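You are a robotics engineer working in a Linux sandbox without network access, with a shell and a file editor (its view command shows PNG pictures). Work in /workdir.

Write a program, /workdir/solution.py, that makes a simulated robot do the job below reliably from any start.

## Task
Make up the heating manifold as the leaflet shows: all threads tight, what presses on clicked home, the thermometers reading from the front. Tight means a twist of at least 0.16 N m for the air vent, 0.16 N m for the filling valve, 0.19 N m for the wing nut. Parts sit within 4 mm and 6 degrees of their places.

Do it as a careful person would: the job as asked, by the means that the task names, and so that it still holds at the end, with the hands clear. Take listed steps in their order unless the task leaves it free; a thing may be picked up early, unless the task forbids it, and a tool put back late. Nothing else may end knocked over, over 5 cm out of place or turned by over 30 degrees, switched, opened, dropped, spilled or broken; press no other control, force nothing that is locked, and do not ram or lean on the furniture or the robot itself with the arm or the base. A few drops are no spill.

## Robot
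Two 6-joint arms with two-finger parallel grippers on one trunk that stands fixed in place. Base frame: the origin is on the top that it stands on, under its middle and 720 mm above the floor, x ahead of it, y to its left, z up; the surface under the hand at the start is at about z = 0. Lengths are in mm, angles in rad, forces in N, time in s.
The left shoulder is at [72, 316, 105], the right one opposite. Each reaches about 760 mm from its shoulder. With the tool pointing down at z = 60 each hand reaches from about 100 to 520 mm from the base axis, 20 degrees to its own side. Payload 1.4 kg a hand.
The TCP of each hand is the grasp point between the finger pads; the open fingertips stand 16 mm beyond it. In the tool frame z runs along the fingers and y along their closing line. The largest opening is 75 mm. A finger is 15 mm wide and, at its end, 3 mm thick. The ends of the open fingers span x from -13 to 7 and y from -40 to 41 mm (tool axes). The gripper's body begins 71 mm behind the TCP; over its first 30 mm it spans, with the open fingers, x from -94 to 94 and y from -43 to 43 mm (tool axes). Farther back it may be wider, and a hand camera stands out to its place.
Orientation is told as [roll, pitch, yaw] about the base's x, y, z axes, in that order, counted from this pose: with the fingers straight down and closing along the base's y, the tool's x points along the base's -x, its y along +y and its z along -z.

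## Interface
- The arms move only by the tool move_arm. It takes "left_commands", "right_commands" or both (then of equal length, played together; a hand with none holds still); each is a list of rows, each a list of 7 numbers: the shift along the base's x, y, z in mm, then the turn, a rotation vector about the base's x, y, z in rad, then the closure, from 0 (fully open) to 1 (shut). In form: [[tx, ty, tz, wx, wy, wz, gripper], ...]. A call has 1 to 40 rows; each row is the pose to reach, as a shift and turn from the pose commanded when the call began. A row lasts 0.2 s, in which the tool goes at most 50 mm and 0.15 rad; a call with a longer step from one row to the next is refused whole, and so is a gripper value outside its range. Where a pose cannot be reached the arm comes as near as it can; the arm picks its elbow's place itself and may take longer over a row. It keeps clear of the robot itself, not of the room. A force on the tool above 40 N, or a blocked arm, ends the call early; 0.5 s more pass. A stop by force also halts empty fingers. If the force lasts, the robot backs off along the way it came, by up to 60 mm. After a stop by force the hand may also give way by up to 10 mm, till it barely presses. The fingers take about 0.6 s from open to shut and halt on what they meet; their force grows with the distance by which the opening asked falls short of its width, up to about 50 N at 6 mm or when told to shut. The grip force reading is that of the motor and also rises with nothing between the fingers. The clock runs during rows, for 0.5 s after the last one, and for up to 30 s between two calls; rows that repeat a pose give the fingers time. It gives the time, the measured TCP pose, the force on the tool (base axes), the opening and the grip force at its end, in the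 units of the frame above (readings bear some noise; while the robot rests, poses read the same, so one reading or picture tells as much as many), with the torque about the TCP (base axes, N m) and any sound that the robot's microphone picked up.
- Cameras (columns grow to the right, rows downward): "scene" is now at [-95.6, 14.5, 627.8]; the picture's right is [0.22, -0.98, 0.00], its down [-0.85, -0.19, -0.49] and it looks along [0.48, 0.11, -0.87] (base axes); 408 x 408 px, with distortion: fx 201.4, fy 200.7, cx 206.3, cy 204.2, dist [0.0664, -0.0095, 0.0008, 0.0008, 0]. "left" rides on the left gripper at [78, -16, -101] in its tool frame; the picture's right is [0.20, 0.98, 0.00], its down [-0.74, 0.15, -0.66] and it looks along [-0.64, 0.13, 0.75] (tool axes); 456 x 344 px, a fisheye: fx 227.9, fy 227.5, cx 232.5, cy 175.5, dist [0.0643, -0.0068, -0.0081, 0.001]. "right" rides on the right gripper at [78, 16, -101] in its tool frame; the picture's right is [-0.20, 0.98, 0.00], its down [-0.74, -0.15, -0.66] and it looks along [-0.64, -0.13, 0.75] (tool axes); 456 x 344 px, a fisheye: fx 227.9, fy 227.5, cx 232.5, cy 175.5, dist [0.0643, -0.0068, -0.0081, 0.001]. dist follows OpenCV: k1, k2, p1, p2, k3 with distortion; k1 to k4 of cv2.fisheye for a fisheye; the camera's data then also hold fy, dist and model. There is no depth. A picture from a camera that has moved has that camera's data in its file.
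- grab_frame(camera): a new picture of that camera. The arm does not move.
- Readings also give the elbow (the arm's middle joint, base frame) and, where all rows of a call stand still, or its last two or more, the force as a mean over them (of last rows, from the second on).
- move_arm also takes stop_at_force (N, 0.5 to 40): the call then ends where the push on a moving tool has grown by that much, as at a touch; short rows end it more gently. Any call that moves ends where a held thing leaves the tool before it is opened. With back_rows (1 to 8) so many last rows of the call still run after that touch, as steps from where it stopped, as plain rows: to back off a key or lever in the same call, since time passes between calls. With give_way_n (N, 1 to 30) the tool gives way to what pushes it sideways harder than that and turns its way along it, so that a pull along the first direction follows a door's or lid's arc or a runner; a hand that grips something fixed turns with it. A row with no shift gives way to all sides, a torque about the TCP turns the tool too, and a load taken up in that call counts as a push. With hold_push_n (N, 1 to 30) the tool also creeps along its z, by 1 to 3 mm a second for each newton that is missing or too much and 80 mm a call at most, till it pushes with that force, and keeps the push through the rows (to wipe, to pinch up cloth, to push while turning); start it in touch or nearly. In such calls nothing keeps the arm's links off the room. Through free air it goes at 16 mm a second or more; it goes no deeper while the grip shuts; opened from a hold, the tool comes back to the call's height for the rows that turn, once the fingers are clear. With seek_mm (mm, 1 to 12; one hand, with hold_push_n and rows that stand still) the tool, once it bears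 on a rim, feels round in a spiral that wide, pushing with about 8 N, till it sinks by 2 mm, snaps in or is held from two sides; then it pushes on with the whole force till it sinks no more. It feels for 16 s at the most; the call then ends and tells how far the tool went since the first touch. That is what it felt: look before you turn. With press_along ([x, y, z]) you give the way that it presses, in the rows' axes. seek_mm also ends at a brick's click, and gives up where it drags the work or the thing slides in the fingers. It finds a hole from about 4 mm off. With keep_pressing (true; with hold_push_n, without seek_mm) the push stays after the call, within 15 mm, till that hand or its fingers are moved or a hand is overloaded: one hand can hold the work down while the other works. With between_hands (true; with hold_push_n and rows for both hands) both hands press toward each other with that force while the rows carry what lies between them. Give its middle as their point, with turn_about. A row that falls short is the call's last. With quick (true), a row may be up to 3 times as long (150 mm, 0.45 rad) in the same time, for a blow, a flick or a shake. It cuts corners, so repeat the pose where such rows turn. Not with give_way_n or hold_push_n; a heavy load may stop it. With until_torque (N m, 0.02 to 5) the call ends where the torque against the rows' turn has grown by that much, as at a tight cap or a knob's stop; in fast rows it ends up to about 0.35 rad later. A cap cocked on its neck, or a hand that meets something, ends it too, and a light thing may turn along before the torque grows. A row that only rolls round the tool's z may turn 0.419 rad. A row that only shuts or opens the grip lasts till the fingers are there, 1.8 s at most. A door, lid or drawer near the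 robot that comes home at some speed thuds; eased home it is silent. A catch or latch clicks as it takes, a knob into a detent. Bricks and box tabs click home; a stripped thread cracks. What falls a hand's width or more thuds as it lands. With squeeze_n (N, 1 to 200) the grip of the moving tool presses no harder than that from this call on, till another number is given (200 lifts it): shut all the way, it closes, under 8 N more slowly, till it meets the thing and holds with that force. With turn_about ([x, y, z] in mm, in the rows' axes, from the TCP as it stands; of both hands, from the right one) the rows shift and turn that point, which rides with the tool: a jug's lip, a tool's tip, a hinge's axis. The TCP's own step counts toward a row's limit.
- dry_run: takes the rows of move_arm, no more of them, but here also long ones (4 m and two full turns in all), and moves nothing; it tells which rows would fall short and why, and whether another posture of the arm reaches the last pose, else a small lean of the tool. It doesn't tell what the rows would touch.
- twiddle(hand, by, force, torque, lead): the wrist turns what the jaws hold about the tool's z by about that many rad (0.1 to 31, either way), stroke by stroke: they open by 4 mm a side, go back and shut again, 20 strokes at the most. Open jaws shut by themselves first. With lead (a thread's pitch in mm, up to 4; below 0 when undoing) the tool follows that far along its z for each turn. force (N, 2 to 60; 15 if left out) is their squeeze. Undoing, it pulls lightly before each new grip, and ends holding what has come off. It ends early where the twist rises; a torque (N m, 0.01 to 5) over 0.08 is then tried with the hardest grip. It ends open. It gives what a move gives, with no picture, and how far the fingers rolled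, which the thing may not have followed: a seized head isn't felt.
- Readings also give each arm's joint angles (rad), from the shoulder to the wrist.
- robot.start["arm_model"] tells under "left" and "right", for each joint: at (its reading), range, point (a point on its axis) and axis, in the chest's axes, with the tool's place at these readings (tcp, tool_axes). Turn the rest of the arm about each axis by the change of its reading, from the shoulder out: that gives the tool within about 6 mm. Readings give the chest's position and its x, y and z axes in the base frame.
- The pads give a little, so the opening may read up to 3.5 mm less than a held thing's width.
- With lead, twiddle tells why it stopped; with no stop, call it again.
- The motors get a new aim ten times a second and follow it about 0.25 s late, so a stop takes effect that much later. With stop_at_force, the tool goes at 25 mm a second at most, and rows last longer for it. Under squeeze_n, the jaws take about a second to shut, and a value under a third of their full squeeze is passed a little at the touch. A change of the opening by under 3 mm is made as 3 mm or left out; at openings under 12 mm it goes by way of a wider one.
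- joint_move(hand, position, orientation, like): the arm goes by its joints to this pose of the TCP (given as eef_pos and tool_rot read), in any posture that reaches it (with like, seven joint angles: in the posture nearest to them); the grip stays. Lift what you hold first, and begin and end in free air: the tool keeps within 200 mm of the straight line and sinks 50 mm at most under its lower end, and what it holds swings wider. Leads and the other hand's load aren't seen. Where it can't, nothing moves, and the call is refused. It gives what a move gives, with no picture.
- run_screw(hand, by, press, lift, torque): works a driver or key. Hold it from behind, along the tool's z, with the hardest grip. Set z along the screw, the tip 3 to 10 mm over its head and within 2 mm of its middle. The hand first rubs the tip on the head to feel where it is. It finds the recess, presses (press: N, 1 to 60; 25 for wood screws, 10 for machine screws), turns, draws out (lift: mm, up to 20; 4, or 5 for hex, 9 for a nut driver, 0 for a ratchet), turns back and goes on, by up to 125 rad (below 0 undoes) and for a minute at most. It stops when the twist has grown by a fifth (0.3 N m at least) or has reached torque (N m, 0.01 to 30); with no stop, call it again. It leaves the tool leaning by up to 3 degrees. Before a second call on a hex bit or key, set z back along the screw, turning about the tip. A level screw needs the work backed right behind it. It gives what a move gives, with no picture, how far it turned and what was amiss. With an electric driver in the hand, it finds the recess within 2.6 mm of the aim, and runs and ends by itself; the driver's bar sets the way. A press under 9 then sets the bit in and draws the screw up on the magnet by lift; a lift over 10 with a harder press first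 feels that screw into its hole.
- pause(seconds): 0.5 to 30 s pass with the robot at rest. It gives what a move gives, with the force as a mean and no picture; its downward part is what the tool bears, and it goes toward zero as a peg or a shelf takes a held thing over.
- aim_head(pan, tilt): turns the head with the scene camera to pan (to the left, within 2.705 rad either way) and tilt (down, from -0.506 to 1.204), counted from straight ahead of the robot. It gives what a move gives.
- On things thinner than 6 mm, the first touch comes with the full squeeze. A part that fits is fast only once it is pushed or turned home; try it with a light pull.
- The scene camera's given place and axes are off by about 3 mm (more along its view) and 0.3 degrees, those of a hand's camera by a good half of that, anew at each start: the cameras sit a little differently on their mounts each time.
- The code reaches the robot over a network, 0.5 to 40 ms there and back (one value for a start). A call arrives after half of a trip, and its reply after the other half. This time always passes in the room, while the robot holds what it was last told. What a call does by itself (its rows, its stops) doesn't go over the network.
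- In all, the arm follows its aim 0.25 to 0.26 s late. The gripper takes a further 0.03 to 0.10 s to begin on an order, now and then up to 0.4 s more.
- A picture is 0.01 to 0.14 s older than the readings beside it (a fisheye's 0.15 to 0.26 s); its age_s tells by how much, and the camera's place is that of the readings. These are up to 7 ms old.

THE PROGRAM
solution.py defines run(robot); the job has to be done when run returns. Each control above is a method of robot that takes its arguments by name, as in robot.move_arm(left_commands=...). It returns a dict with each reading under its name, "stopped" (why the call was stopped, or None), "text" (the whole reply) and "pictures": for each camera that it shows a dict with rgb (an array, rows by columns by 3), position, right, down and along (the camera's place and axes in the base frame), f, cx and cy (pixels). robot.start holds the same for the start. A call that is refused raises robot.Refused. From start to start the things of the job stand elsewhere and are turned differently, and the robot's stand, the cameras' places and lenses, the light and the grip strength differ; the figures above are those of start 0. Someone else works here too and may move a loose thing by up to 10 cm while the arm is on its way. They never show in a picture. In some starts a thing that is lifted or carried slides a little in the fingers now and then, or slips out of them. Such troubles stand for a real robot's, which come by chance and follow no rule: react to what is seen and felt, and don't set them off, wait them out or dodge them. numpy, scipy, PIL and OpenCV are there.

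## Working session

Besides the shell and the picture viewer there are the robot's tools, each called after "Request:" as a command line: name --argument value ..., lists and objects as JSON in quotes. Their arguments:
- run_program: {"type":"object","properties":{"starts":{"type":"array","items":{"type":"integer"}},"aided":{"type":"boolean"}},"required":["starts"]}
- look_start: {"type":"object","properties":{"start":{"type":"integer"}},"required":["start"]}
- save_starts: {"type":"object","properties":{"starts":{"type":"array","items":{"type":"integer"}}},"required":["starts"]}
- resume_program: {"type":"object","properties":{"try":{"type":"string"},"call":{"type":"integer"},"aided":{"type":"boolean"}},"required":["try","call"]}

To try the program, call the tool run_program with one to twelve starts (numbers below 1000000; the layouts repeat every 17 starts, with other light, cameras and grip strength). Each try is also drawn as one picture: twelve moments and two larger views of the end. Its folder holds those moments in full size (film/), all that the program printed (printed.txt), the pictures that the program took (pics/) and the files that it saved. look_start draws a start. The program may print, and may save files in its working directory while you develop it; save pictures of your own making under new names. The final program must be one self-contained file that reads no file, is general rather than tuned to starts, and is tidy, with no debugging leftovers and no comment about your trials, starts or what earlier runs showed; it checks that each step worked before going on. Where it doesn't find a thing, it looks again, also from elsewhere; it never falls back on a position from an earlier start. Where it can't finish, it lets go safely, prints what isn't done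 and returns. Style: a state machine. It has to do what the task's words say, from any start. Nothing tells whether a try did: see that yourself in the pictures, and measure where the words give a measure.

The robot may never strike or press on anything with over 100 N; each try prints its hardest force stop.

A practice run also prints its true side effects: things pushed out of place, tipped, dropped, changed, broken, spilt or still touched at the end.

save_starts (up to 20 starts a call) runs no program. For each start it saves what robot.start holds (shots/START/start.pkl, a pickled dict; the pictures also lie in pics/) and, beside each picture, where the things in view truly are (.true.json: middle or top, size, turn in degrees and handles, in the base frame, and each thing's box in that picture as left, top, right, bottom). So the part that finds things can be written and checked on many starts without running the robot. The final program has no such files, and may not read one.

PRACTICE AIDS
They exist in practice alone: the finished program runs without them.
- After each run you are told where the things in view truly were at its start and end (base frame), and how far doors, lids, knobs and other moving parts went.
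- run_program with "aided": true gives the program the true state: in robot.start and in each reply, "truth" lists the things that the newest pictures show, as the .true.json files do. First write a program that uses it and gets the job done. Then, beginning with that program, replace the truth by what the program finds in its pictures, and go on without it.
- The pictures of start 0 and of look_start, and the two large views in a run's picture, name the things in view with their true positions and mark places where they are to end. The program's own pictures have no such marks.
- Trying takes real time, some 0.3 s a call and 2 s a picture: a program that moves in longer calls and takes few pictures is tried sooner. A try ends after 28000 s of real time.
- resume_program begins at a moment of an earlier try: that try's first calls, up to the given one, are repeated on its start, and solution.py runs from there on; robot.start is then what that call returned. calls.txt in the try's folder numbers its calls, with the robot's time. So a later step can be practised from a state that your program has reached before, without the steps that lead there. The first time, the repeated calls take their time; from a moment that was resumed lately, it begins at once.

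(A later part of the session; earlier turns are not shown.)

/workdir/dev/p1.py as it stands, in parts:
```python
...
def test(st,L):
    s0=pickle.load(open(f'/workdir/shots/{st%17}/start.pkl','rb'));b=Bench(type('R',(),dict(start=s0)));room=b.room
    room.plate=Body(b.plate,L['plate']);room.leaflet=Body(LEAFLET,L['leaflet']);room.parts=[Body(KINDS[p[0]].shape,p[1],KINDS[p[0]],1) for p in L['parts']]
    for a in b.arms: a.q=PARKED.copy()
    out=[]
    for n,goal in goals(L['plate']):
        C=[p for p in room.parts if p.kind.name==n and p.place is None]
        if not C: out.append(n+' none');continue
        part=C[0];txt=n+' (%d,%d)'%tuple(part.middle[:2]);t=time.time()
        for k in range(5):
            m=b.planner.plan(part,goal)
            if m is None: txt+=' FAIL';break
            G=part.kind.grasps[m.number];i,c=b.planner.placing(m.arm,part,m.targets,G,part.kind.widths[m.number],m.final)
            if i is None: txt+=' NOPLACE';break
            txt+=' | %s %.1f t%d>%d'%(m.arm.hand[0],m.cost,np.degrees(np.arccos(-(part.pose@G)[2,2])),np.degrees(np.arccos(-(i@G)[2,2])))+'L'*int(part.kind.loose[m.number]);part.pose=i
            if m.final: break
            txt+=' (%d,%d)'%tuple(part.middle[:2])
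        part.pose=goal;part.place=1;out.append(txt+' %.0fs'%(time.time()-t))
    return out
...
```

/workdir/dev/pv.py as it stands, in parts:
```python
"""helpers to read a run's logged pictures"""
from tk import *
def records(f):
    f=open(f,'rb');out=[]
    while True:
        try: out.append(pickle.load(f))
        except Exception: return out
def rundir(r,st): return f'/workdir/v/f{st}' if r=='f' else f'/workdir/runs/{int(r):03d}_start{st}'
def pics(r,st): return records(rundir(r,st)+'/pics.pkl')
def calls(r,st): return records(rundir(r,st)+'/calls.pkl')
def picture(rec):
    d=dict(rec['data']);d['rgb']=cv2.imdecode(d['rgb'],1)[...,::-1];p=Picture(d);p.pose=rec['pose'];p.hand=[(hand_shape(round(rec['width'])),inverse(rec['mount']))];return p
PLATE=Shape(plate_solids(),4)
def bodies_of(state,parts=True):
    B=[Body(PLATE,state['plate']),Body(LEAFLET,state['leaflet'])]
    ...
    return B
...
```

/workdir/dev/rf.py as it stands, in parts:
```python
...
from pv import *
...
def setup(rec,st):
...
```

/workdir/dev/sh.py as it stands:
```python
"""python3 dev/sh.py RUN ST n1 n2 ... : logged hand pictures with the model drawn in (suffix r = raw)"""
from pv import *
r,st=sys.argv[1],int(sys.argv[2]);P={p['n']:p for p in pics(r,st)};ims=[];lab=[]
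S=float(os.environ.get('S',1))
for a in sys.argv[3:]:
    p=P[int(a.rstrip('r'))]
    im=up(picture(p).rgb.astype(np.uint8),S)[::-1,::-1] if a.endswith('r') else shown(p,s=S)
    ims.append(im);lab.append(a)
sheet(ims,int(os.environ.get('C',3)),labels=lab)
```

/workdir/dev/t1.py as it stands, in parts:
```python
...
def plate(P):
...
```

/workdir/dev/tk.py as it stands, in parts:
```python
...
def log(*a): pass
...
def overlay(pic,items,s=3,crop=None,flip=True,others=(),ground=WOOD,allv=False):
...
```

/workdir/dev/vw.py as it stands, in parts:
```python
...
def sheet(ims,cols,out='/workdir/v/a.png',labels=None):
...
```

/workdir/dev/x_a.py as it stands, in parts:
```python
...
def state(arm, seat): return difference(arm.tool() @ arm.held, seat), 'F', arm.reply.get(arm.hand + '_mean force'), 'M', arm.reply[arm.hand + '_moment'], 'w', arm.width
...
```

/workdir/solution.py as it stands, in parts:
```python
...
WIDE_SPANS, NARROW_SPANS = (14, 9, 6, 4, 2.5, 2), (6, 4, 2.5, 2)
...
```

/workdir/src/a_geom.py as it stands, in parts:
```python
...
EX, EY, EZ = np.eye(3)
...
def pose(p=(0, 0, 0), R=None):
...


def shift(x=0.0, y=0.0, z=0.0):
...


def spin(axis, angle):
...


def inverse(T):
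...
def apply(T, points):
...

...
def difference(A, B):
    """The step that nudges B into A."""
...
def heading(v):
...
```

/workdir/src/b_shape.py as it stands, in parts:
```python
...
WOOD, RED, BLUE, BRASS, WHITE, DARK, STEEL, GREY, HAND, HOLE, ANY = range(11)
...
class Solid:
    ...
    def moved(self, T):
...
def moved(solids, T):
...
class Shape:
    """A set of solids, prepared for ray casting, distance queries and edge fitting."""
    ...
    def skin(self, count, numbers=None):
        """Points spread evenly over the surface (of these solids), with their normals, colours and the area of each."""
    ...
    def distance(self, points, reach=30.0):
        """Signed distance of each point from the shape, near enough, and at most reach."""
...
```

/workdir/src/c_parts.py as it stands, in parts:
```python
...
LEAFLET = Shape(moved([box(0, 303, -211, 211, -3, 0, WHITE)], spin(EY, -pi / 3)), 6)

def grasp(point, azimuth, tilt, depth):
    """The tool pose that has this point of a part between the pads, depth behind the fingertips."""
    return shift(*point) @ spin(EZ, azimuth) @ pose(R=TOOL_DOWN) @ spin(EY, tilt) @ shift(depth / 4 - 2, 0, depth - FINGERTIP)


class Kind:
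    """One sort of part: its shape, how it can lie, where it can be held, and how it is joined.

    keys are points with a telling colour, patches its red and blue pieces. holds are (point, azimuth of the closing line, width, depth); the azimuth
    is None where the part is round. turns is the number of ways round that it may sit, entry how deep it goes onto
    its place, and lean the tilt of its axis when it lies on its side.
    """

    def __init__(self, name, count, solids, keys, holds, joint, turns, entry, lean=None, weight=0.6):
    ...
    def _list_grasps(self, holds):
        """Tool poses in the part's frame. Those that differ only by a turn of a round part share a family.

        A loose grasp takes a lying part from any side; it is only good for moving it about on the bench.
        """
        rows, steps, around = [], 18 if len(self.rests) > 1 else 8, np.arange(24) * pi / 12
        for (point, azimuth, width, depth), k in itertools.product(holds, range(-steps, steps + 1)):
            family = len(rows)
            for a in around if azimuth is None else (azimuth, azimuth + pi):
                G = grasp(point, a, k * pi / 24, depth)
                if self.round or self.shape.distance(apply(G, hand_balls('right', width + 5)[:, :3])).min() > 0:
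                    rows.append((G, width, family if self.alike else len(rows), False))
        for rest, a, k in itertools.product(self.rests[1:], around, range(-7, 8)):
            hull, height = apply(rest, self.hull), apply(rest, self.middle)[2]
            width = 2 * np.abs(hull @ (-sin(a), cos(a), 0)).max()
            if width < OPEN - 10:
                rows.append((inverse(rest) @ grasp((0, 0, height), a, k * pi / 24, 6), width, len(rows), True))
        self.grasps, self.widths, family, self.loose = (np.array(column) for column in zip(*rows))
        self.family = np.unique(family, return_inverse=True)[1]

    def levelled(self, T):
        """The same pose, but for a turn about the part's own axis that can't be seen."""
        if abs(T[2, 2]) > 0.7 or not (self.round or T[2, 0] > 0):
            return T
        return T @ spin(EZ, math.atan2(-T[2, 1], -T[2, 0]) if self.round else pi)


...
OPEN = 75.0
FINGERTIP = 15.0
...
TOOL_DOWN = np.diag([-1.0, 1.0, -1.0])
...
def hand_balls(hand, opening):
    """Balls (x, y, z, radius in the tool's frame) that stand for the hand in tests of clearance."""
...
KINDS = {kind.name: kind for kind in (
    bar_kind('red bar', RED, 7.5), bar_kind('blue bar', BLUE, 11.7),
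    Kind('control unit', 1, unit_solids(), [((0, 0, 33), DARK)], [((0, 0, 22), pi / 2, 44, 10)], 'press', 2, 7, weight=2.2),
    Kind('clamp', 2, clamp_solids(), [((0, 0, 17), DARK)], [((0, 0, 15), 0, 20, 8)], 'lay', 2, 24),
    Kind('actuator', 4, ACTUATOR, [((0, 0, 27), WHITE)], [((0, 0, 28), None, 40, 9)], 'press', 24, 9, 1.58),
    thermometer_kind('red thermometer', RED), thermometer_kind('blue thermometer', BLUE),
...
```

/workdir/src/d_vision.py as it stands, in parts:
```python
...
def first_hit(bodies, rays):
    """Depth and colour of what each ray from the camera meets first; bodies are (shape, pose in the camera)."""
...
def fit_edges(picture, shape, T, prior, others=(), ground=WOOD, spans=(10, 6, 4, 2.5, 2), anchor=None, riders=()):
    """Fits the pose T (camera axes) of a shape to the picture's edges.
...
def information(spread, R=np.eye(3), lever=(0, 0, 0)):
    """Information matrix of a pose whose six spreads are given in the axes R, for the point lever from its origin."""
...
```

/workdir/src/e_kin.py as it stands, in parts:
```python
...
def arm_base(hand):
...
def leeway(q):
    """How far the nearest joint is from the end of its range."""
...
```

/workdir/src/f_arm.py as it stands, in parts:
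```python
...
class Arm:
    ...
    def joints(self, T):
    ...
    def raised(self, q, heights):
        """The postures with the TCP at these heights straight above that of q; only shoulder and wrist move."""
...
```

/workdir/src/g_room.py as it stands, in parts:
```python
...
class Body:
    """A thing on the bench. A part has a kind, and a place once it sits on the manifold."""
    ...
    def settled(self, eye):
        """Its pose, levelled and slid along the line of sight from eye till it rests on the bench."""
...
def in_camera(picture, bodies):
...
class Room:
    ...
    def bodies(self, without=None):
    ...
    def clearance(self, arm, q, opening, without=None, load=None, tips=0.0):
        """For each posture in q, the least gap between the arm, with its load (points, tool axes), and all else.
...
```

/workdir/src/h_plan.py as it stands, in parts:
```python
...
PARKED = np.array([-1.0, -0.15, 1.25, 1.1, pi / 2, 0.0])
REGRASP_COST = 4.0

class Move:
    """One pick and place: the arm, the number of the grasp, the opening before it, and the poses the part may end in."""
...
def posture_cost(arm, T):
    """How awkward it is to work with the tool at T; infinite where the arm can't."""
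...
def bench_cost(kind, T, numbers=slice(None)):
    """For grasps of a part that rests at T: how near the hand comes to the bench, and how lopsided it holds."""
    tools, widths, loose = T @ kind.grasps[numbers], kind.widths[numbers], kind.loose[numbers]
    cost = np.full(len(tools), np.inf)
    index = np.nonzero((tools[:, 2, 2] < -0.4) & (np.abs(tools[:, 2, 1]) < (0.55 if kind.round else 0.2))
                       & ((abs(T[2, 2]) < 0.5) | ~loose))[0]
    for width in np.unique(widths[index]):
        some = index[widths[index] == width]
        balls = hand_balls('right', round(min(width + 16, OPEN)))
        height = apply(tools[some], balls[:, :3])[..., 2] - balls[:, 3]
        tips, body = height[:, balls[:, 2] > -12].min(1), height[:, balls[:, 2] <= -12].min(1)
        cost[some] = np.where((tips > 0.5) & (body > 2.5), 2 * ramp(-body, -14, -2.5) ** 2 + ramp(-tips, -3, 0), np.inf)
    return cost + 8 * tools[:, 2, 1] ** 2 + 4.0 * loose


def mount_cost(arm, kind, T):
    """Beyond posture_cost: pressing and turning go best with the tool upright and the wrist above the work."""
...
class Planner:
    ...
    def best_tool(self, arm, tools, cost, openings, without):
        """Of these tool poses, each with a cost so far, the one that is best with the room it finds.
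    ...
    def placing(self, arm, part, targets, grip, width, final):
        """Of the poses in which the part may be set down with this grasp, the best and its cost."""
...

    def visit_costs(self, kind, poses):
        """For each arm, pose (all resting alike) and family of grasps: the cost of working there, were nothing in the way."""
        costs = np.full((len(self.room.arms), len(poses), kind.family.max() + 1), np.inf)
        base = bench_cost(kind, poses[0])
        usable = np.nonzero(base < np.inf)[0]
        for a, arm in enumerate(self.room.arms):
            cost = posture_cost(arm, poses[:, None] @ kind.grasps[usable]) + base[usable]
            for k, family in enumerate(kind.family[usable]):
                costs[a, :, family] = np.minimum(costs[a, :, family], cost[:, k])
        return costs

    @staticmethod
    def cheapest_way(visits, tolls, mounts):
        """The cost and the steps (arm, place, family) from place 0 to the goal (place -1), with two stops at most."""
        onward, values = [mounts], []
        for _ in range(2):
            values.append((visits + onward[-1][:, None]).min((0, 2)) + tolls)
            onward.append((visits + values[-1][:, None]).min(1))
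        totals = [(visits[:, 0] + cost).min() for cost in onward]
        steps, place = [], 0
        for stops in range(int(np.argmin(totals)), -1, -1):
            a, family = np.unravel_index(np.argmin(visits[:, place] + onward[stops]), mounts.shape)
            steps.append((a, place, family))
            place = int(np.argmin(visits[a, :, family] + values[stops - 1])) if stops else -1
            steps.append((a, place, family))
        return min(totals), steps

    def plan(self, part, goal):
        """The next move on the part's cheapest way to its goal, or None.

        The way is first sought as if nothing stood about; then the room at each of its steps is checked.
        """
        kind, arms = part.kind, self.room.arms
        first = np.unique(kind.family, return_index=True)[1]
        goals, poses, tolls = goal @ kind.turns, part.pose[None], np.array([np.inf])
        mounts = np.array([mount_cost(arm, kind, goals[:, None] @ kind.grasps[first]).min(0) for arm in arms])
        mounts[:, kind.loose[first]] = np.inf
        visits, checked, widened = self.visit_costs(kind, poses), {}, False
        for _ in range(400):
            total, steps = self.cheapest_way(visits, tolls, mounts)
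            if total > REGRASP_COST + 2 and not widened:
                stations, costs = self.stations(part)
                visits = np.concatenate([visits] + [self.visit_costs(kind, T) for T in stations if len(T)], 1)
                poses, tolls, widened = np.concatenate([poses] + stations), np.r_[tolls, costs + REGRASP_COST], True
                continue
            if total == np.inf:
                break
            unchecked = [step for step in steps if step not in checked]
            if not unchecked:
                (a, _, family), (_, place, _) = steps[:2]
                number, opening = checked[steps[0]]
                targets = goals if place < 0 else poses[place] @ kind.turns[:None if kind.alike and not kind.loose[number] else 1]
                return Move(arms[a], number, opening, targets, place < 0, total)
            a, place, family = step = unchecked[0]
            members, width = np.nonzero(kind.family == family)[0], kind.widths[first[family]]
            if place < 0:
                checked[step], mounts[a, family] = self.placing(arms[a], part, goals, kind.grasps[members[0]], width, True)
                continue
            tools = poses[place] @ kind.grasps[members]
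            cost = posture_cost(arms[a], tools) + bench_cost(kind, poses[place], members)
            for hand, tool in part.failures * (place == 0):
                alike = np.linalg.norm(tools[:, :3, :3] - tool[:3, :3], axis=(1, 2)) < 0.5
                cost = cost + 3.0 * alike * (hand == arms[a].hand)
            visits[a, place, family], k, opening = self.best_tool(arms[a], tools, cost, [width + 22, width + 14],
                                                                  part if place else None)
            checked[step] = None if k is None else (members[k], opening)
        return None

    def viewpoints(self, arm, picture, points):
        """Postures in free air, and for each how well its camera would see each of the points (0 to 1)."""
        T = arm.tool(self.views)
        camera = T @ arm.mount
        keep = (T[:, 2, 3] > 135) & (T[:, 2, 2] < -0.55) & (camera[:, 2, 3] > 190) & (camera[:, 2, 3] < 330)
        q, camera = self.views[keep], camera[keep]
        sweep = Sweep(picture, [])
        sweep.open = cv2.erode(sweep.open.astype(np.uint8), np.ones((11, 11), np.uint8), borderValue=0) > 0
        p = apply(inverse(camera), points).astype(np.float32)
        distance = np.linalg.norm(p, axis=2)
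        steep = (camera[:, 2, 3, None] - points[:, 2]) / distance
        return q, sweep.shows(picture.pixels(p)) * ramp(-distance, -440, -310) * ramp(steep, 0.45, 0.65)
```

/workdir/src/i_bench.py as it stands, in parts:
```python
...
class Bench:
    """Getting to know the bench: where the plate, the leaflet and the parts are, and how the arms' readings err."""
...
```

View /workdir/v/a.png

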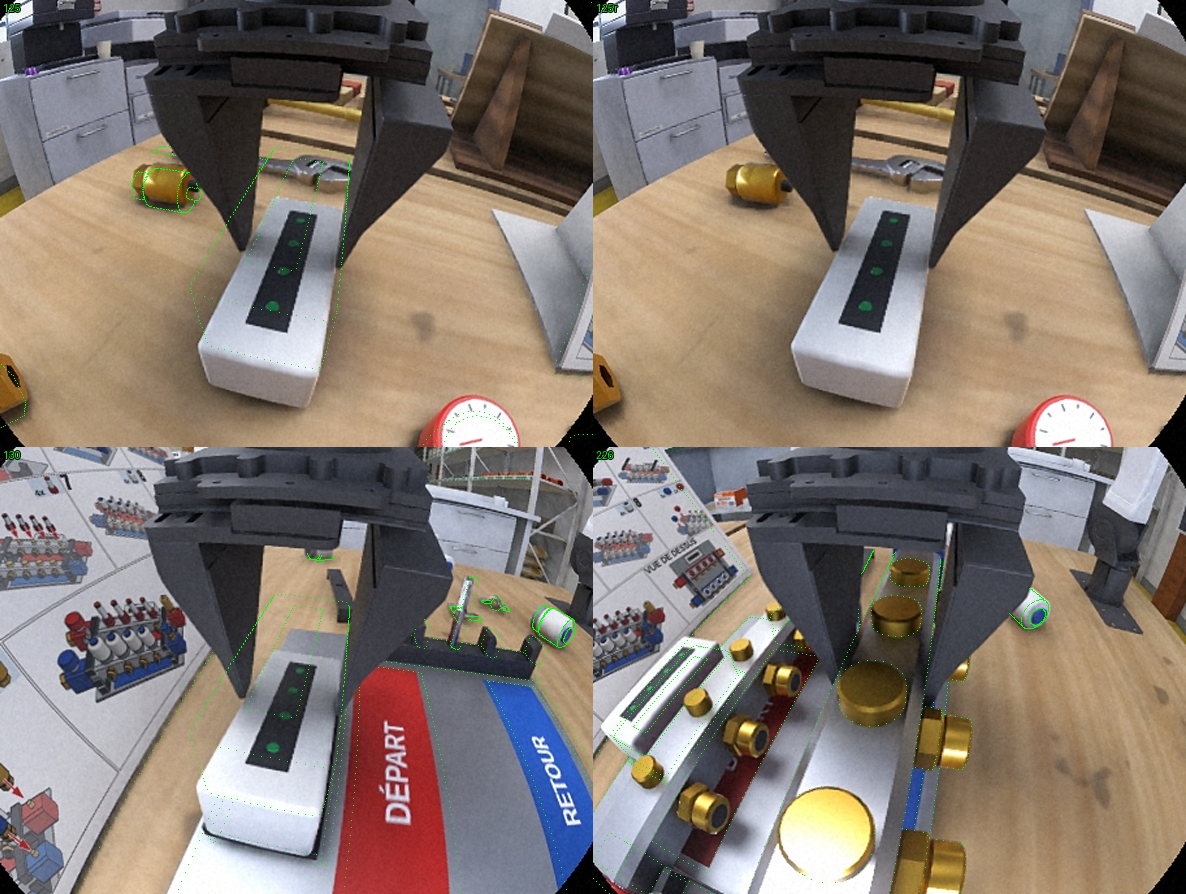

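```bash
cd /workdir/dev && export OMP_NUM_THREADS=1 && S=1.3 C=2 python3 sh.py 12 5 166 166r; grep -n "manifold\|seated\|SEEN" ../runs/012_start5/log.txt ../runs/012_start6/log.txt ../runs/012_start2/log.txt | cut -c17-170
```

```text
t5/log.txt:23: 240 132    manifold sup 0.968 n 266 off [1.9 0.2 -0.4|-0.005 -0.010 0.005]
t5/log.txt:24: 240 132    SEEN part-seat [-3.2 -1.1 41.2|0.001 0.017 0.004]
t5/log.txt:26: 242 134    manifold sup 0.981 n 273 off [1.3 -0.6 -1.2|-0.006 -0.008 0.005]
t5/log.txt:27: 242 134    SEEN part-seat [1.2 -2.7 22.4|-0.003 0.002 0.003]
t5/log.txt:31: 254 142    manifold sup 0.967 n 290 off [1.4 -0.4 -0.2|-0.005 -0.006 0.001]
t5/log.txt:32: 254 142    SEEN part-seat [-1.1 1.9 4.6|0.023 0.044 0.000]
t5/log.txt:36: 257 145    manifold sup 0.939 n 289 off [0.8 -1.4 -0.7|-0.007 -0.006 -0.001]
t5/log.txt:37: 257 145    SEEN part-seat [-1.1 -0.3 2.1|0.011 0.046 -0.001]
t5/log.txt:40: 260 147    manifold sup 0.934 n 290 off [0.3 -1.0 -1.0|-0.002 -0.005 -0.002]
t5/log.txt:41: 260 147    SEEN part-seat [-0.9 -0.5 2.0|0.009 0.042 -0.001]
t5/log.txt:44: 267 152    manifold sup 0.766 n 369 off [0.0 -0.0 -1.1|-0.003 -0.003 -0.001]
t5/log.txt:45: 267 152    seated red bar sup 0.845 n 286 in plate [55.1 -1.5 20.8|0.001 -0.008 -0.004]
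t5/log.txt:54: 286 166    manifold sup 0.231 n 69.5 off [0.9 -2.8 1.3|-0.005 -0.002 -0.001]
t5/log.txt:62:    seat = self.sight_manifold(picture, base) @ inverse(base.pose) @ target
t5/log.txt:64:  File "solution.py", line 1778, in sight_manifold
t5/log.txt:65:    raise Trouble('the manifold cannot be made out')
t5/log.txt:66:<run_path>.Trouble: the manifold cannot be made out
t6/log.txt:11: 239 122    manifold sup 0.832 n 278 off [7.2 2.5 -0.1|-0.006 -0.008 0.007]
t6/log.txt:12: 239 122    SEEN part-seat [-9.2 -3.3 32.3|-0.003 0.002 -0.008]
t6/log.txt:14: 242 124    manifold sup 0.801 n 268 off [1.6 -0.4 0.2|-0.009 -0.002 0.001]
t6/log.txt:15: 242 124    SEEN part-seat [-0.0 0.8 3.4|0.005 0.015 0.004]
t6/log.txt:19: 246 128    manifold sup 0.804 n 267 off [0.4 -1.1 -0.5|-0.007 -0.002 0.000]
t6/log.txt:20: 246 128    SEEN part-seat [0.1 0.6 3.2|0.003 0.011 0.004]
t6/log.txt:31: 257 137    manifold sup 0.2 n 45.3 off [-0.9 5.4 2.0|0.010 0.003 0.000]
t6/log.txt:40:    seat = self.sight_manifold(picture, base) @ inverse(base.pose) @ target
t6/log.txt:42:  File "solution.py", line 1778, in sight_manifold
t6/log.txt:43:    raise Trouble('the manifold cannot be made out')
t6/log.txt:44:<run_path>.Trouble: the manifold cannot be made out
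t2/log.txt:11: 244 123    manifold sup 0.449 n 164 off [5.5 -7.9 -6.0|-0.016 0.013 0.022]
t2/log.txt:19:    seat = self.sight_manifold(picture, base) @ inverse(base.pose) @ target
t2/log.txt:21:  File "solution.py", line 1778, in sight_manifold
t2/log.txt:22:    raise Trouble('the manifold cannot be made out')
t2/log.txt:23:<run_path>.Trouble: the manifold cannot be made out
```

View /workdir/v/a.png

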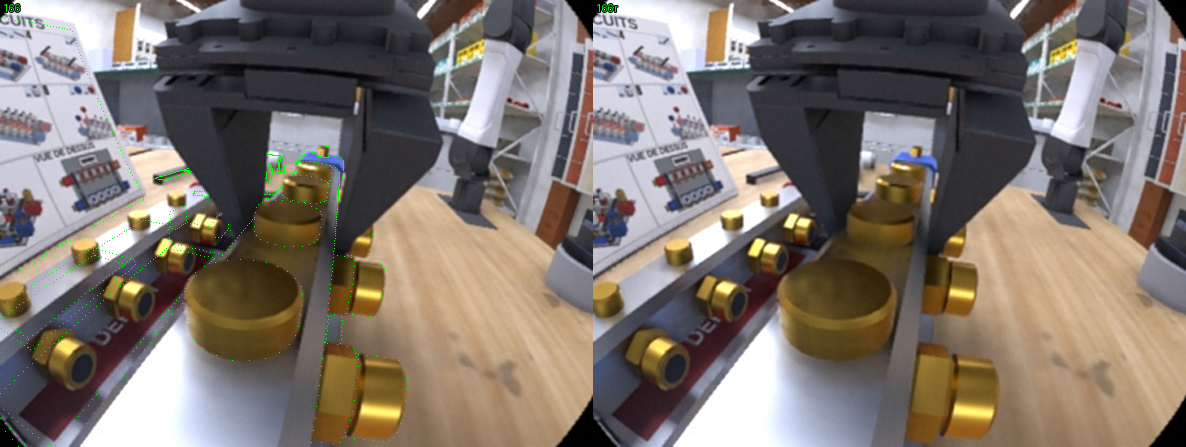

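```bash
cd /workdir/dev && export OMP_NUM_THREADS=1 && cat > t18.py <<'EOF'
from rf import *
ims=[]
for a in sys.argv[1:]:
    r,st,n=map(int,a.split(':'));rec=next(p for p in pics(r,st) if p['n']==n);b,arm,picture=setup(rec,st);room=b.room
    fitted = [part for part in room.bodies() if part.kind is not None and part.place is not None]
    shape = Shape([solid for body in [room.plate] + fitted for solid in moved(body.shape.solids, inverse(room.plate.pose) @ body.pose)], 4)
    hand = picture.hand + ([] if arm.load is None else [(arm.load.shape, inverse(arm.mount) @ arm.held)])
    others = hand + in_camera(picture, [body for body in room.bodies(room.plate) if body not in fitted])
    T = inverse(picture.pose) @ room.plate.pose
    prior = information([5] * 3 + [0.015] * 3, lever=-T[:3, 3]);rng=np.random.default_rng(0);F=[];t=time.time()
    for k in range(60):
        S=T@shift(*rng.uniform(-14,14,3))
        f=fit_edges(picture,shape,S,prior,others,spans=WIDE_SPANS,anchor=T);F.append(f)
    print((time.time()-t)/60)
    F.sort(key=lambda f:-f.support*f.count)
    for f in F[:8]: log(f.support,f.count,difference(picture.pose@f.pose,room.plate.pose),difference(inverse(F[0].pose)[:,:],inverse(T))[:3])
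    ims.append(overlay(picture,[(shape,F[0].pose)],1.3,others=others))
sheet(ims,2)
EOF
python3 t18.py 12:5:166 12:0:226
```

```text
0.08680866559346517
   0   0 0.265 78.6 [0.6 -0.9 1.4|-0.005 -0.020 0.001] [2.39 0.332 0.482]
   0   0 0.255 77.5 [-5.2 4.2 9.1|-0.004 -0.027 0.001] [2.39 0.332 0.482]
   0   0 0.255 76.7 [-5.1 4.4 8.9|-0.002 -0.027 0.002] [2.39 0.332 0.482]
   0   0 0.27 71.1 [-1.9 -0.1 -16.8|0.005 0.042 0.005] [2.39 0.332 0.482]
   0   0 0.244 76.5 [-5.9 0.6 10.2|-0.011 -0.022 -0.004] [2.39 0.332 0.482]
   0   0 0.247 75 [-5.1 4.5 8.9|-0.004 -0.028 0.001] [2.39 0.332 0.482]
   0   0 0.252 73.4 [6.2 8.3 -6.0|0.015 0.006 0.015] [2.39 0.332 0.482]
   0   0 0.249 72.4 [6.1 8.3 -5.9|0.015 0.006 0.014] [2.39 0.332 0.482]
0.12098920742670695
   0   0 0.29 169 [-1.0 -3.2 1.3|0.000 0.042 -0.006] [-7.13 2.83 -4.55]
   0   0 0.29 169 [-1.0 -3.2 1.3|0.000 0.042 -0.006] [-7.13 2.83 -4.55]
   0   0 0.288 169 [-0.9 -3.2 1.0|0.001 0.041 -0.005] [-7.13 2.83 -4.55]
   0   0 0.288 169 [-1.1 -3.2 1.3|-0.001 0.042 -0.006] [-7.13 2.83 -4.55]
   0   0 0.288 168 [-1.0 -3.2 1.3|0.000 0.042 -0.006] [-7.13 2.83 -4.55]
   0   0 0.288 168 [-0.8 -3.2 0.9|0.002 0.040 -0.005] [-7.13 2.83 -4.55]
   0   0 0.287 167 [-0.9 -3.3 1.0|0.002 0.041 -0.005] [-7.13 2.83 -4.55]
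   0   0 0.285 166 [-1.0 -3.2 1.3|0.000 0.042 -0.006] [-7.13 2.83 -4.55]
```

View /workdir/v/a.png

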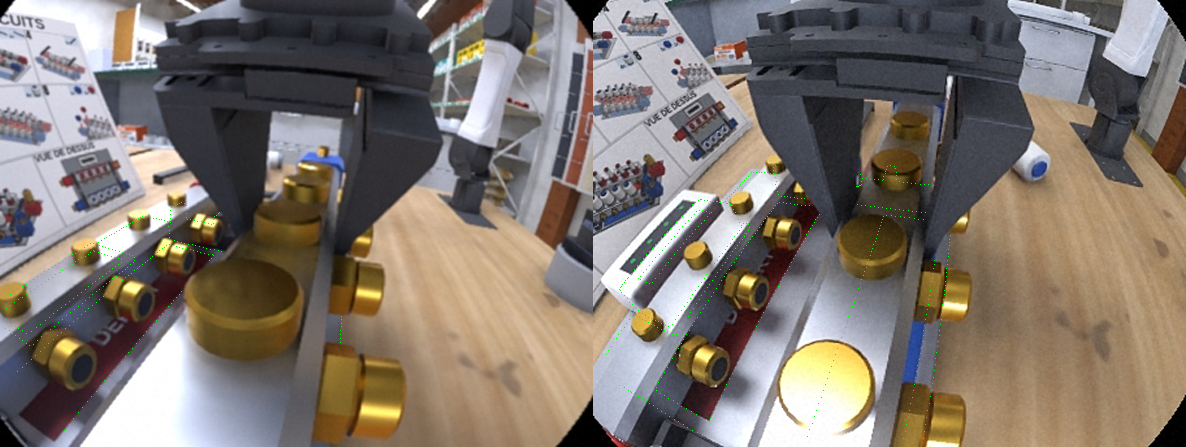

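```bash
cd /workdir/dev && export OMP_NUM_THREADS=1 && cat >> tk.py <<'EOF'
COL={WOOD:(205,172,140),RED:(190,35,30),BLUE:(40,80,200),BRASS:(200,160,60),WHITE:(235,235,235),DARK:(45,45,48),STEEL:(185,185,188),GREY:(120,120,122),HAND:(35,35,35),HOLE:(120,120,120),ANY:(170,120,170)}
def render(p,bodies):
    rays=p.rays(np.stack(np.meshgrid(*[np.arange(n) for n in p.size]),-1).reshape(-1,2));col=np.concatenate([first_hit(bodies,r)[1] for r in np.array_split(rays,40)]);col[col<0]=WOOD
    return np.array([COL[k] for k in range(ANY+1)],np.uint8)[col].reshape(p.rgb.shape)[::-1,::-1]
EOF
cat > t19.py <<'EOF'
from rf import *
ims=[]
for a in sys.argv[1:]:
    r,st,n=map(int,a.split(':'));rec=next(p for p in pics(r,st) if p['n']==n);b,arm,picture=setup(rec,st);room=b.room
    hand = picture.hand + ([] if arm.load is None else [(arm.load.shape, inverse(arm.mount) @ arm.held)])
    print([(p.kind.name,p.place,p.pose[:3,3].round(0)) for p in room.parts if 'bar' in p.kind.name or 'unit' in p.kind.name],room.plate.pose[:3,3])
    ims+=[render(picture,hand+in_camera(picture,room.bodies())),picture.rgb.astype(np.uint8)[::-1,::-1]]
sheet(ims,2)
EOF
python3 t19.py 12:5:166 12:0:226
```

```text
[('blue bar', None, array([195., -24.,   3.])), ('control unit', None, array([598., 462.,   0.]))] [403.843 155.187   0.   ]
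[('control unit', (114.3, 0, 6), array([512.,  55.,   6.]))] [397.49   54.957   0.   ]
```

View /workdir/v/a.png

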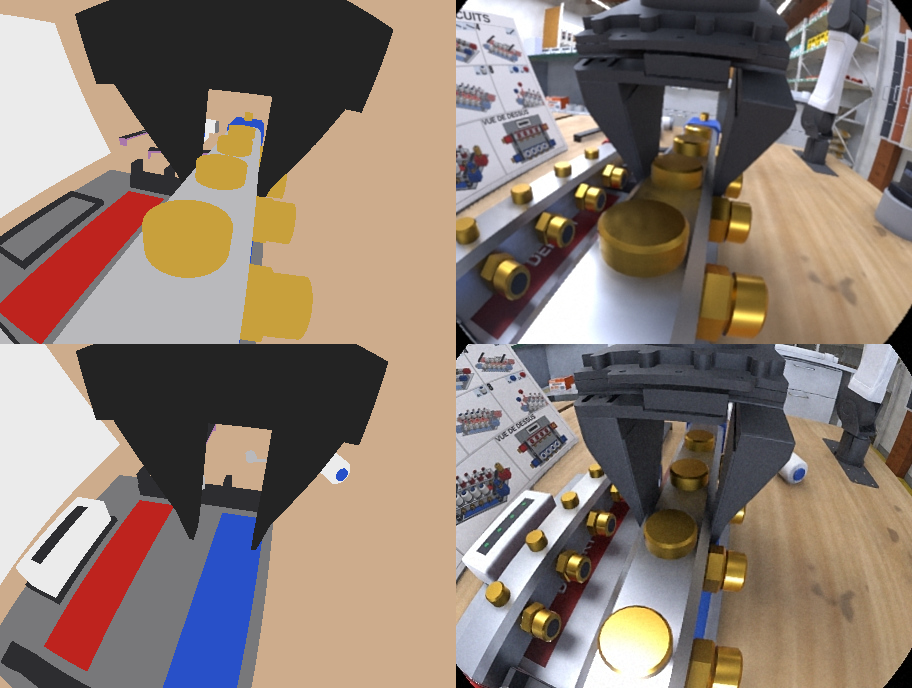

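```bash
cd /workdir && export OMP_NUM_THREADS=1 && python3 - <<'EOF'
import re
p='src/c_parts.py';s=open(p).read()
a=s.index("def grasp(point");b=s.index("class Kind:")
s=s[:a]+'''def grasp(point, azimuth, tilt, depth, roll=0.0):
    """The tool pose that has this point of a part between the pads, depth behind the fingertips."""
    return (shift(*point) @ spin(EZ, azimuth) @ pose(R=TOOL_DOWN) @ spin(EY, tilt) @ spin(EX, roll)
            @ shift(depth / 4 - 2, 0, depth - FINGERTIP))


'''+s[b:]
a=s.index("        A loose grasp takes");b=s.index("        self.grasps, self.widths, family")
s=s[:a]+'''        A loose grasp takes a lying part from any side, or a long one askew; it is only good for fetching a far part.
        """
        rows, steps, around = [], 18 if len(self.rests) > 1 else 8, np.arange(24) * pi / 12
        for (point, azimuth, width, depth), k in itertools.product(holds, range(-steps, steps + 1)):
            family = len(rows)
            for a in around if azimuth is None else (azimuth, azimuth + pi):
                G = grasp(point, a, k * pi / 24, depth)
                if self.round or self.shape.distance(apply(G, hand_balls('right', width + 5)[:, :3])).min() > 0:
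                    rows.append((G, width, family if self.alike else len(rows), False))
        point, azimuth, _, depth = holds[0]
        if len(self.rests) > 1:
            point, depth, azimuths, rolls = apply(self.rests[1], self.middle), 6, around, (0, -0.15, 0.15)
        else:
            azimuths, rolls = () if self.round else (azimuth, azimuth + pi), (-0.45, -0.3, -0.15, 0.15, 0.3, 0.45)
        for a, k, roll in itertools.product(azimuths, range(-7, 8), rolls):
            G = inverse(self.rests[-1]) @ grasp(point, a, k * pi / 24, depth, roll)
            p = apply(inverse(G), self.skin[0])
            width = 2 * math.ceil(np.abs(p[(np.abs(p[:, 0]) < 30) & (p[:, 2] < FINGERTIP + 2), 1]).max())
            if width < OPEN - 14:
                rows.append((G, width, len(rows), True))
'''+s[b:]
open(p,'w').write(s)

p='src/h_plan.py';s=open(p).read()
s=s.replace('''    index = np.nonzero((tools[:, 2, 2] < -0.4) & (np.abs(tools[:, 2, 1]) < (0.55 if kind.round else 0.2))
                       & ((abs(T[2, 2]) < 0.5) | ~loose))[0]
''','''    suited = np.where(loose, abs(T[2, 2] - kind.rests[-1][2, 2]) < 0.5, np.abs(tools[:, 2, 1]) < (0.55 if kind.round else 0.2))
    index = np.nonzero(suited & (tools[:, 2, 2] < -0.4))[0]
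''')
s=s.replace('''    def visit_costs(self, kind, poses):''','''    def visit_costs(self, kind, poses, families=slice(None)):''')
s=s.replace('''        usable = np.nonzero(base < np.inf)[0]
''','''        usable = np.nonzero((base < np.inf) & np.isin(kind.family, np.arange(costs.shape[2])[families]))[0]
''')
s=s.replace('''                visits = np.concatenate([visits] + [self.visit_costs(kind, T) for T in stations if len(T)], 1)
''','''                start = np.where(kind.loose[first], visits[:, 0].min(0), 0)
                useful = start <= min(np.sort(start[kind.loose[first]])[:60].max(initial=0), 99)
                visits = np.concatenate([visits] + [self.visit_costs(kind, T, useful) for T in stations if len(T)], 1)
''')
open(p,'w').write(s)
EOF
cd dev; time python3 p1.py 12:5 11:10 10:11 | grep -v "| [lr] [0-9]\.[0-9] t[0-9>]* [0-9]s"
```

```text
12:5
wing nut (742,534) FAIL 0s
flow meter (400,540) | l 20.9 t0>0 (380,550) | l 17.2 t45>52 1s
11:10
wing nut (676,-569) FAIL 0s
wing nut (757,203) FAIL 0s
10:11
flow meter (412,282) | l 20.0 t0>0 (305,175) | r 16.0 t45>52 1s
real	0m22.982s
user	0m21.909s
sys	0m0.875s
```

```bash
cd /workdir/dev && export OMP_NUM_THREADS=1 && cat > t20.py <<'EOF'
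from pv import *
L=pickle.load(open(rundir(11,10)+'/state.pkl','rb'))
s0=pickle.load(open(f'/workdir/shots/10/start.pkl','rb'));b=Bench(type('R',(),dict(start=s0)));arm=b.arms[0];arm.error=L['arms'][0][0]
T=[p[1] for p in L['parts'] if p[0]=='wing nut' and p[1][1,3]<-500][0];k=KINDS['wing nut'];c=apply(T,k.middle);print(c,heading(T[:3,2]),heading(c-arm_base('right')))
az=heading(c-arm_base('right'))
for roll in (0,.15,.3,.45):
  for t in range(38,62,3):
    best=None
    for da in np.arange(-1,1.01,.05):
      for sg in (1,-1):
        G=grasp(c,az+da,-np.radians(t),6,sg*roll);q=arm.joints(G)
        if leeway(q)<.04: continue
        B=hand_balls('right',44);h=apply(G,B[:,:3])[:,2]-B[:,3];v=(h[B[:,2]<=-12].min(),h[B[:,2]>-12].min(),q[2],da,sg,np.degrees(np.arccos(-G[2,2])),G[2,1])
        if best is None or v[0]>best[0]: best=v
    if best: print(roll,t,np.round(best,2))
EOF
python3 t20.py
```

```text
[ 676.229 -569.304    8.542] -3.0450521220951785 -0.41200663810055926Traceback (most recent call last):
  File "/workdir/dev/t20.py", line 11, in <module>
    G=grasp(c,az+da,-np.radians(t),6,sg*roll);q=arm.joints(G)
                                                ~~~~~~~~~~^^^
  File "/workdir/src/f_arm.py", line 79, in joints
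    return q - self.deviation(q, self.error)
               ~~~~~~~~~~~~~~^^^^^^^^^^^^^^^
  File "/workdir/src/f_arm.py", line 60, in deviation
    sag[..., 1:4] = error[12:] * np.stack([np.sin(q[..., 1]) + 0.6 * fore, fore + 0.33 * pitch, pitch], -1)
                    ~~~~~~~~~~~^~~~~~~~~~~~~~~~~~~~~~~~~~~~~~~~~~~~~~~~~~~~~~~~~~~~~~~~~~~~~~~~~~~~~~~~~~~~
ValueError: operands could not be broadcast together with shapes (2,) (3,) 
```

```bash
cd /workdir/dev && export OMP_NUM_THREADS=1 && sed -i "s/;arm.error=L\['arms'\]\[0\]\[0\]//" t20.py && python3 t20.py; python3 - <<'EOF'
from pv import *
for r,st in ((12,0),(12,2),(12,5),(12,6)):
    L=pickle.load(open(rundir(r,st)+'/state.pkl','rb'))
    for a in L['arms']: print(st,a[0])
EOF
```

```text
[ 676.229 -569.304    8.542] -3.0450521220951785 -0.41200663810055926
0 47 [ 8.17  0.17  0.35 -0.2   1.   47.    0.  ]
0 50 [ 0.54  0.14  0.44 -0.4   1.   50.    0.  ]
0 53 [-7.12  0.14  0.39 -0.55  1.   53.    0.  ]
0 56 [-14.8    0.16   0.54  -0.6    1.    56.     0.  ]
0 59 [-22.46   0.21   0.46  -0.7    1.    59.     0.  ]
0.15 47 [ 8.99 -2.28  0.41 -0.5  -1.   47.6   0.1 ]
0.15 50 [ 1.31 -2.16  0.49 -0.65 -1.   50.54  0.1 ]
0.15 53 [-6.4  -2.02  0.83 -0.5  -1.   53.48  0.09]
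0.15 56 [-14.12  -1.84   0.94  -0.5   -1.    56.43   0.08]
0.15 59 [-21.84  -1.64   1.04  -0.5   -1.    59.39   0.08]
0.3 44 [15.54 -4.8   0.41 -0.7  -1.   46.59  0.21]
0.3 47 [ 7.97 -4.59  0.36 -0.9  -1.   49.34  0.2 ]
0.3 50 [ 0.35 -4.34  0.5  -0.95 -1.   52.12  0.19]
0.3 53 [-7.3  -4.06  0.66 -0.95 -1.   54.9   0.18]
0.3 56 [-14.96  -3.74   0.77  -0.95  -1.    57.71   0.17]
0.3 59 [-22.61  -3.39   0.79  -1.    -1.    60.53   0.15]
0.45 38 [12.72 -7.57  0.37 -0.9  -1.   44.8   0.34]
0.45 41 [12.13 -7.33  0.54 -1.   -1.   47.19  0.33]
0.45 44 [11.52 -7.04  0.68 -1.   -1.   49.63  0.31]
0.45 47 [ 5.13 -6.72  0.78 -1.   -1.   52.11  0.3 ]
0.45 50 [-2.32 -6.35  0.87 -1.   -1.   54.63  0.28]
0.45 53 [-9.8  -5.93  0.98 -0.95 -1.   57.19  0.26]
0.45 56 [-17.29  -5.48   1.04  -0.95  -1.    59.77   0.24]
0.45 59 [-24.75  -4.99   1.06  -1.    -1.    62.37   0.22]
0 [ 0.014  0.018 -0.023  0.014  0.003 -0.013  2.221  5.132 -0.518 -0.002 -0.011 -0.014  0.006  0.014  0.01 ]
0 [-0.018  0.002 -0.001  0.031  0.004  0.031  2.221  5.132 -0.518 -0.002 -0.011 -0.014  0.006  0.014  0.01 ]
2 [ 0.025  0.014 -0.021  0.035  0.034 -0.027  8.555  1.961 -2.816  0.003 -0.006 -0.02  -0.002  0.001  0.009]
2 [-0.023  0.013 -0.005  0.065  0.008  0.03   8.555  1.961 -2.816  0.003 -0.006 -0.02  -0.002  0.001  0.009]
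5 [-0.027  0.016  0.002  0.034 -0.012 -0.04   3.697  4.297 -0.459 -0.002 -0.013  0.016  0.002 -0.001  0.009]
5 [-0.001  0.005  0.003 -0.017 -0.026  0.027  3.697  4.297 -0.459 -0.002 -0.013  0.016  0.002 -0.001  0.009]
6 [ 0.015  0.022 -0.004 -0.002  0.015 -0.1    4.638  4.518  0.218 -0.004 -0.019 -0.009 -0.     0.007  0.008]
6 [-0.008  0.029 -0.013  0.028  0.018  0.048  4.638  4.518  0.218 -0.004 -0.019 -0.009 -0.     0.007  0.008]
```

```bash
cd /workdir && export OMP_NUM_THREADS=1 && python3 - <<'EOF'
p='src/c_parts.py';s=open(p).read()
s=s.replace('''            if width < OPEN - 14:
                rows.append((G, width, len(rows), True))
''','''            lift = max(0.0, 1 - apply(self.rests[-1] @ G, hand_balls('right', width + 16)[:8, :3])[:, 2].min())
            if width < OPEN - 14 and lift < 4:
                rows.append((inverse(self.rests[-1]) @ shift(z=lift) @ self.rests[-1] @ G, width, len(rows), True))
''')
s=s.replace('''        self.family = np.unique(family, return_inverse=True)[1]
''','''        _, self.first, self.family = np.unique(family, return_index=True, return_inverse=True)
        tilts = np.where(self.loose[self.first], np.nan, self.grasps[self.first, 2, 2])
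        self.steeper = np.arange(len(self.first))
        for f in np.nonzero((tilts > -0.85) & self.alike)[0]:
            self.steeper[f] = min((f - 1, min(f + 1, len(tilts) - 1)), key=lambda g: np.nan_to_num(tilts[g], nan=2))
''')
open(p,'w').write(s)
EOF
cd dev; python3 - <<'EOF'
from pv import *
for n,k in KINDS.items():
    print(n,len(k.grasps),len(k.first),k.loose.sum())
k=KINDS['wing nut']
for f in range(80): print(f,k.steeper[f],int(round(np.degrees(np.arccos(-k.grasps[k.first[f],2,2])))),k.widths[k.first[f]],(k.family==f).sum(),end=' | ')
EOF
```

```text
red bar 10 10 0
blue bar 40 40 30
control unit 158 158 124
clamp 202 202 168
actuator 1950 1099 1062
red thermometer 408 408 0
blue thermometer 408 408 0
air vent 1696 845 808
filling valve 1968 1117 1080
flow meter 1640 789 752
wing nut 1152 1152 1004
0 0 135 44 1 | 1 1 135 44 1 | 2 2 128 44 1 | 3 3 128 44 1 | 4 4 120 44 1 | 5 5 120 44 1 | 6 6 112 44 1 | 7 7 112 44 1 | 8 8 105 44 1 | 9 9 105 44 1 | 10 10 98 44 1 | 11 11 98 44 1 | 12 12 90 44 1 | 13 13 90 44 1 | 14 14 82 44 1 | 15 15 82 44 1 | 16 16 75 44 1 | 17 17 75 44 1 | 18 18 68 44 1 | 19 19 68 44 1 | 20 20 60 44 1 | 21 21 60 44 1 | 22 22 52 44 1 | 23 23 52 44 1 | 24 24 45 44 1 | 25 25 45 44 1 | 26 26 38 44 1 | 27 27 38 44 1 | 28 28 30 44 1 | 29 29 30 44 1 | 30 30 23 44 1 | 31 31 23 44 1 | 32 32 15 44 1 | 33 33 15 44 1 | 34 34 8 44 1 | 35 35 8 44 1 | 36 36 0 44 1 | 37 37 0 44 1 | 38 38 8 44 1 | 39 39 8 44 1 | 40 40 15 44 1 | 41 41 15 44 1 | 42 42 23 44 1 | 43 43 23 44 1 | 44 44 30 44 1 | 45 45 30 44 1 | 46 46 38 44 1 | 47 47 38 44 1 | 48 48 45 44 1 | 49 49 45 44 1 | 50 50 52 44 1 | 51 51 52 44 1 | 52 52 60 44 1 | 53 53 60 44 1 | 54 54 68 44 1 | 55 55 68 44 1 | 56 56 75 44 1 | 57 57 75 44 1 | 58 58 82 44 1 | 59 59 82 44 1 | 60 60 90 44 1 | 61 61 90 44 1 |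 62 62 98 44 1 | 63 63 98 44 1 | 64 64 105 44 1 | 65 65 105 44 1 | 66 66 112 44 1 | 67 67 112 44 1 | 68 68 120 44 1 | 69 69 120 44 1 | 70 70 128 44 1 | 71 71 128 44 1 | 72 72 135 44 1 | 73 73 135 44 1 | 74 74 135 17 1 | 75 75 135 17 1 | 76 76 128 17 1 | 77 77 128 17 1 | 78 78 120 17 1 | 79 79 120 17 1 | 
```

```bash
cd /workdir && export OMP_NUM_THREADS=1 && python3 - <<'EOF'
p='src/c_parts.py';s=open(p).read()
a=s.index("        tilts = np.where(self.loose");b=s.index("    def levelled")
s=s[:a]+'''        self.steeper = np.arange(len(self.first))
        if self.alike:
            self.steeper[:2 * steps + 1] -= np.sign(np.arange(-steps, steps + 1))

'''+s[b:]
s=s.replace('''        A loose grasp takes a lying part from any side, or a long one askew; it is only good for fetching a far part.
''','''        A loose grasp takes a lying part from any side, or a long one askew; it is only good for fetching a far part.
        first is the first grasp of each family, steeper the family that is one step nearer to the part's axis.
''')
open(p,'w').write(s)

p='src/h_plan.py';s=open(p).read()
a=s.index("    @staticmethod\n    def cheapest_way");b=s.index("    def viewpoints")
s=s[:a]+'''    @staticmethod
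    def cheapest_way(kind, visits, tolls, mounts):
        """The cost and the steps (arm, place, family) from place 0 to the goal (place -1), with two stops at most.

        A part may be set down leaning a little, that is with the tool placed as for the next steeper family.
        """
        leaning = visits[..., kind.steeper] + LEANING_COST
        drops, onward, values = np.minimum(visits, leaning), [mounts], []
        for _ in range(2):
            values.append((visits + onward[-1][:, None]).min((0, 2)) + tolls)
            onward.append((drops + values[-1][:, None]).min(1))
        totals = [(visits[:, 0] + cost).min() for cost in onward]
        steps, place = [], 0
        for stops in range(int(np.argmin(totals)), -1, -1):
            a, family = np.unravel_index(np.argmin(visits[:, place] + onward[stops]), mounts.shape)
            steps.append((a, place, family))
            place = int(np.argmin(drops[a, :, family] + values[stops - 1])) if stops else -1
            leans = stops and leaning[a, place, family] < visits[a, place, family]
            steps.append((a, place, kind.steeper[family] if leans else family))
        return min(totals), steps

    def plan(self, part, goal):
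        """The next move on the part's cheapest way to its goal, or None.

        The way is first sought as if nothing stood about; then the room at each of its steps is checked.
        """
        kind, arms = part.kind, self.room.arms
        goals, poses, tolls, loose = goal @ kind.turns, part.pose[None], np.array([np.inf]), kind.loose[kind.first]
        mounts = np.full((len(arms), len(loose)), np.inf)
        mounts[:, ~loose] = [mount_cost(arm, kind, goals[:, None] @ kind.grasps[kind.first[~loose]]).min(0) for arm in arms]
        visits, checked, widened = self.visit_costs(kind, poses), {}, False
        for _ in range(400):
            total, steps = self.cheapest_way(kind, visits, tolls, mounts)
            if total > REGRASP_COST + 2 and not widened:
                stations, costs = self.stations(part)
                start = np.where(loose, visits[:, 0].min(0), 0)
                useful = start <= min(np.sort(start[loose])[:60].max(initial=0), 99)
                visits = np.concatenate([visits] + [self.visit_costs(kind, T, useful) for T in stations if len(T)], 1)
                poses, tolls, widened = np.concatenate([poses] + stations), np.r_[tolls, costs + REGRASP_COST], True
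                continue
            if total == np.inf:
                break
            unchecked = [step for step in steps if step not in checked]
            if not unchecked:
                (a, _, _), (_, place, family) = steps[:2]
                number, opening = checked[steps[0]]
                targets = goals if place < 0 else poses[place] @ kind.grasps[kind.family == family] @ inverse(kind.grasps[number])
                return Move(arms[a], number, opening, targets, place < 0, total)
            a, place, family = step = unchecked[0]
            members, width = np.nonzero(kind.family == family)[0], kind.widths[kind.first[family]]
            if place < 0:
                checked[step], mounts[a, family] = self.placing(arms[a], part, goals, kind.grasps[members[0]], width, True)
                continue
            tools = poses[place] @ kind.grasps[members]
            cost = posture_cost(arms[a], tools) + bench_cost(kind, poses[place], members)
            for hand, tool in part.failures * (place == 0):
                alike = np.linalg.norm(tools[:, :3, :3] - tool[:3, :3], axis=(1, 2)) < 0.5
                cost = cost + 3.0 * alike * (hand == arms[a].hand)
            visits[a, place, family], k, opening = self.best_tool(arms[a], tools, cost, [width + 22, width + 14],
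                                                                  part if place else None)
            checked[step] = None if k is None else (members[k], opening)
        return None

'''+s[b:]
s=s.replace("REGRASP_COST = 4.0","REGRASP_COST, LEANING_COST = 4.0, 1.5")
open(p,'w').write(s)
p='dev/p1.py';s=open(p).read()
s=s.replace("part.pose=i\n","part.pose=i;part.pose=part.settled(part.middle+EZ)\n")
open(p,'w').write(s)
EOF
cd dev; time python3 p1.py 12:5 11:10 10:11 | grep -v "| [lr] [0-9]\.[0-9] t[0-9>]* [0-9]s"; python3 p1.py 12:0
```

```text
12:5
wing nut (742,534) FAIL 0s
11:10
wing nut (676,-569) FAIL 0s
wing nut (757,203) FAIL 0s
10:11
12:0
control unit (577,381) | l 1.1 t22>22 0s
red bar (205,429) | l 3.3 t7>7 0s
blue bar (114,5) | l 1.4 t29>29 0s
clamp (445,-226) | r 4.5 t0>0 (180,-100) | l 0.0 t0>0 0s
clamp (713,513) FAIL 0s
wing nut (275,-248) | r 10.5 t0>0 (280,-250) | r 6.4 t45>45 (230,-50) | l 0.0 t0>0 2s
wing nut (347,-188) | r 6.2 t45>45 (380,-225) | r 0.0 t0>0 1s
flow meter (300,247) | l 0.4 t22>22 0s
flow meter (390,247) | l 0.4 t7>7 0s
flow meter (453,281) | l 0.4 t22>22 0s
flow meter (375,441) | l 0.5 t22>22 0s
actuator (221,-171) | l 5.5 t45>45 (230,-125) | l 0.1 t7>7 1s
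actuator (323,-410) | r 5.5 t45>45 (305,-425) | r 0.3 t14>14 1s
actuator (413,-413) | r 5.5 t45>45 (430,-400) | r 0.1 t7>7 1s
actuator (553,-419) | r 5.6 t45>45 (480,-350) | r 0.1 t7>7 1s
red thermometer (517,280) | l 0.2 t7>7 0s
blue thermometer (433,354) | l 0.2 t7>7 0s
filling valve (438,475) | l 5.8 t45>45 (230,150) | r 0.0 t0>0 0s
air vent (634,512) | l 19.3 t37>37L (455,475) | l 6.0 t45>45 (230,150) | r 0.4 t7>7 1s
real	0m26.513s
user	0m24.143s
sys	0m1.301s
```

```bash
cd /workdir/dev && export OMP_NUM_THREADS=1 && cat > t20.py <<'EOF'
from pv import *
L=pickle.load(open(rundir(11,10)+'/state.pkl','rb'))
s0=pickle.load(open(f'/workdir/shots/10/start.pkl','rb'));b=Bench(type('R',(),dict(start=s0)));arm=b.arms[0];room=b.room
room.plate=Body(b.plate,L['plate']);room.leaflet=Body(LEAFLET,L['leaflet']);room.parts=[Body(KINDS[p[0]].shape,p[1],KINDS[p[0]],1) for p in L['parts']]
for a in b.arms: a.q=PARKED.copy()
part=[p for p in room.parts if p.kind.name=='wing nut' and p.pose[1,3]<-500][0];k=part.kind
tools=part.pose@k.grasps;pc=posture_cost(arm,tools);bc=bench_cost(k,part.pose)
for i in np.nonzero((pc<99)&(tools[:,2,2]<-.62))[0]:
    q=arm.joints(tools[i]);R=arm.raised(q,(0,15,30,45))
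    print(i,k.loose[i],k.widths[i],'tilt %.0f'%np.degrees(np.arccos(-tools[i,2,2])),'pc %.1f bc %.1f'%(pc[i],bc[i]),q,room.clearance(arm,R,k.widths[i]+14,tips=6.),leeway(R))
EOF
python3 t20.py
```

```text
(no output)
```

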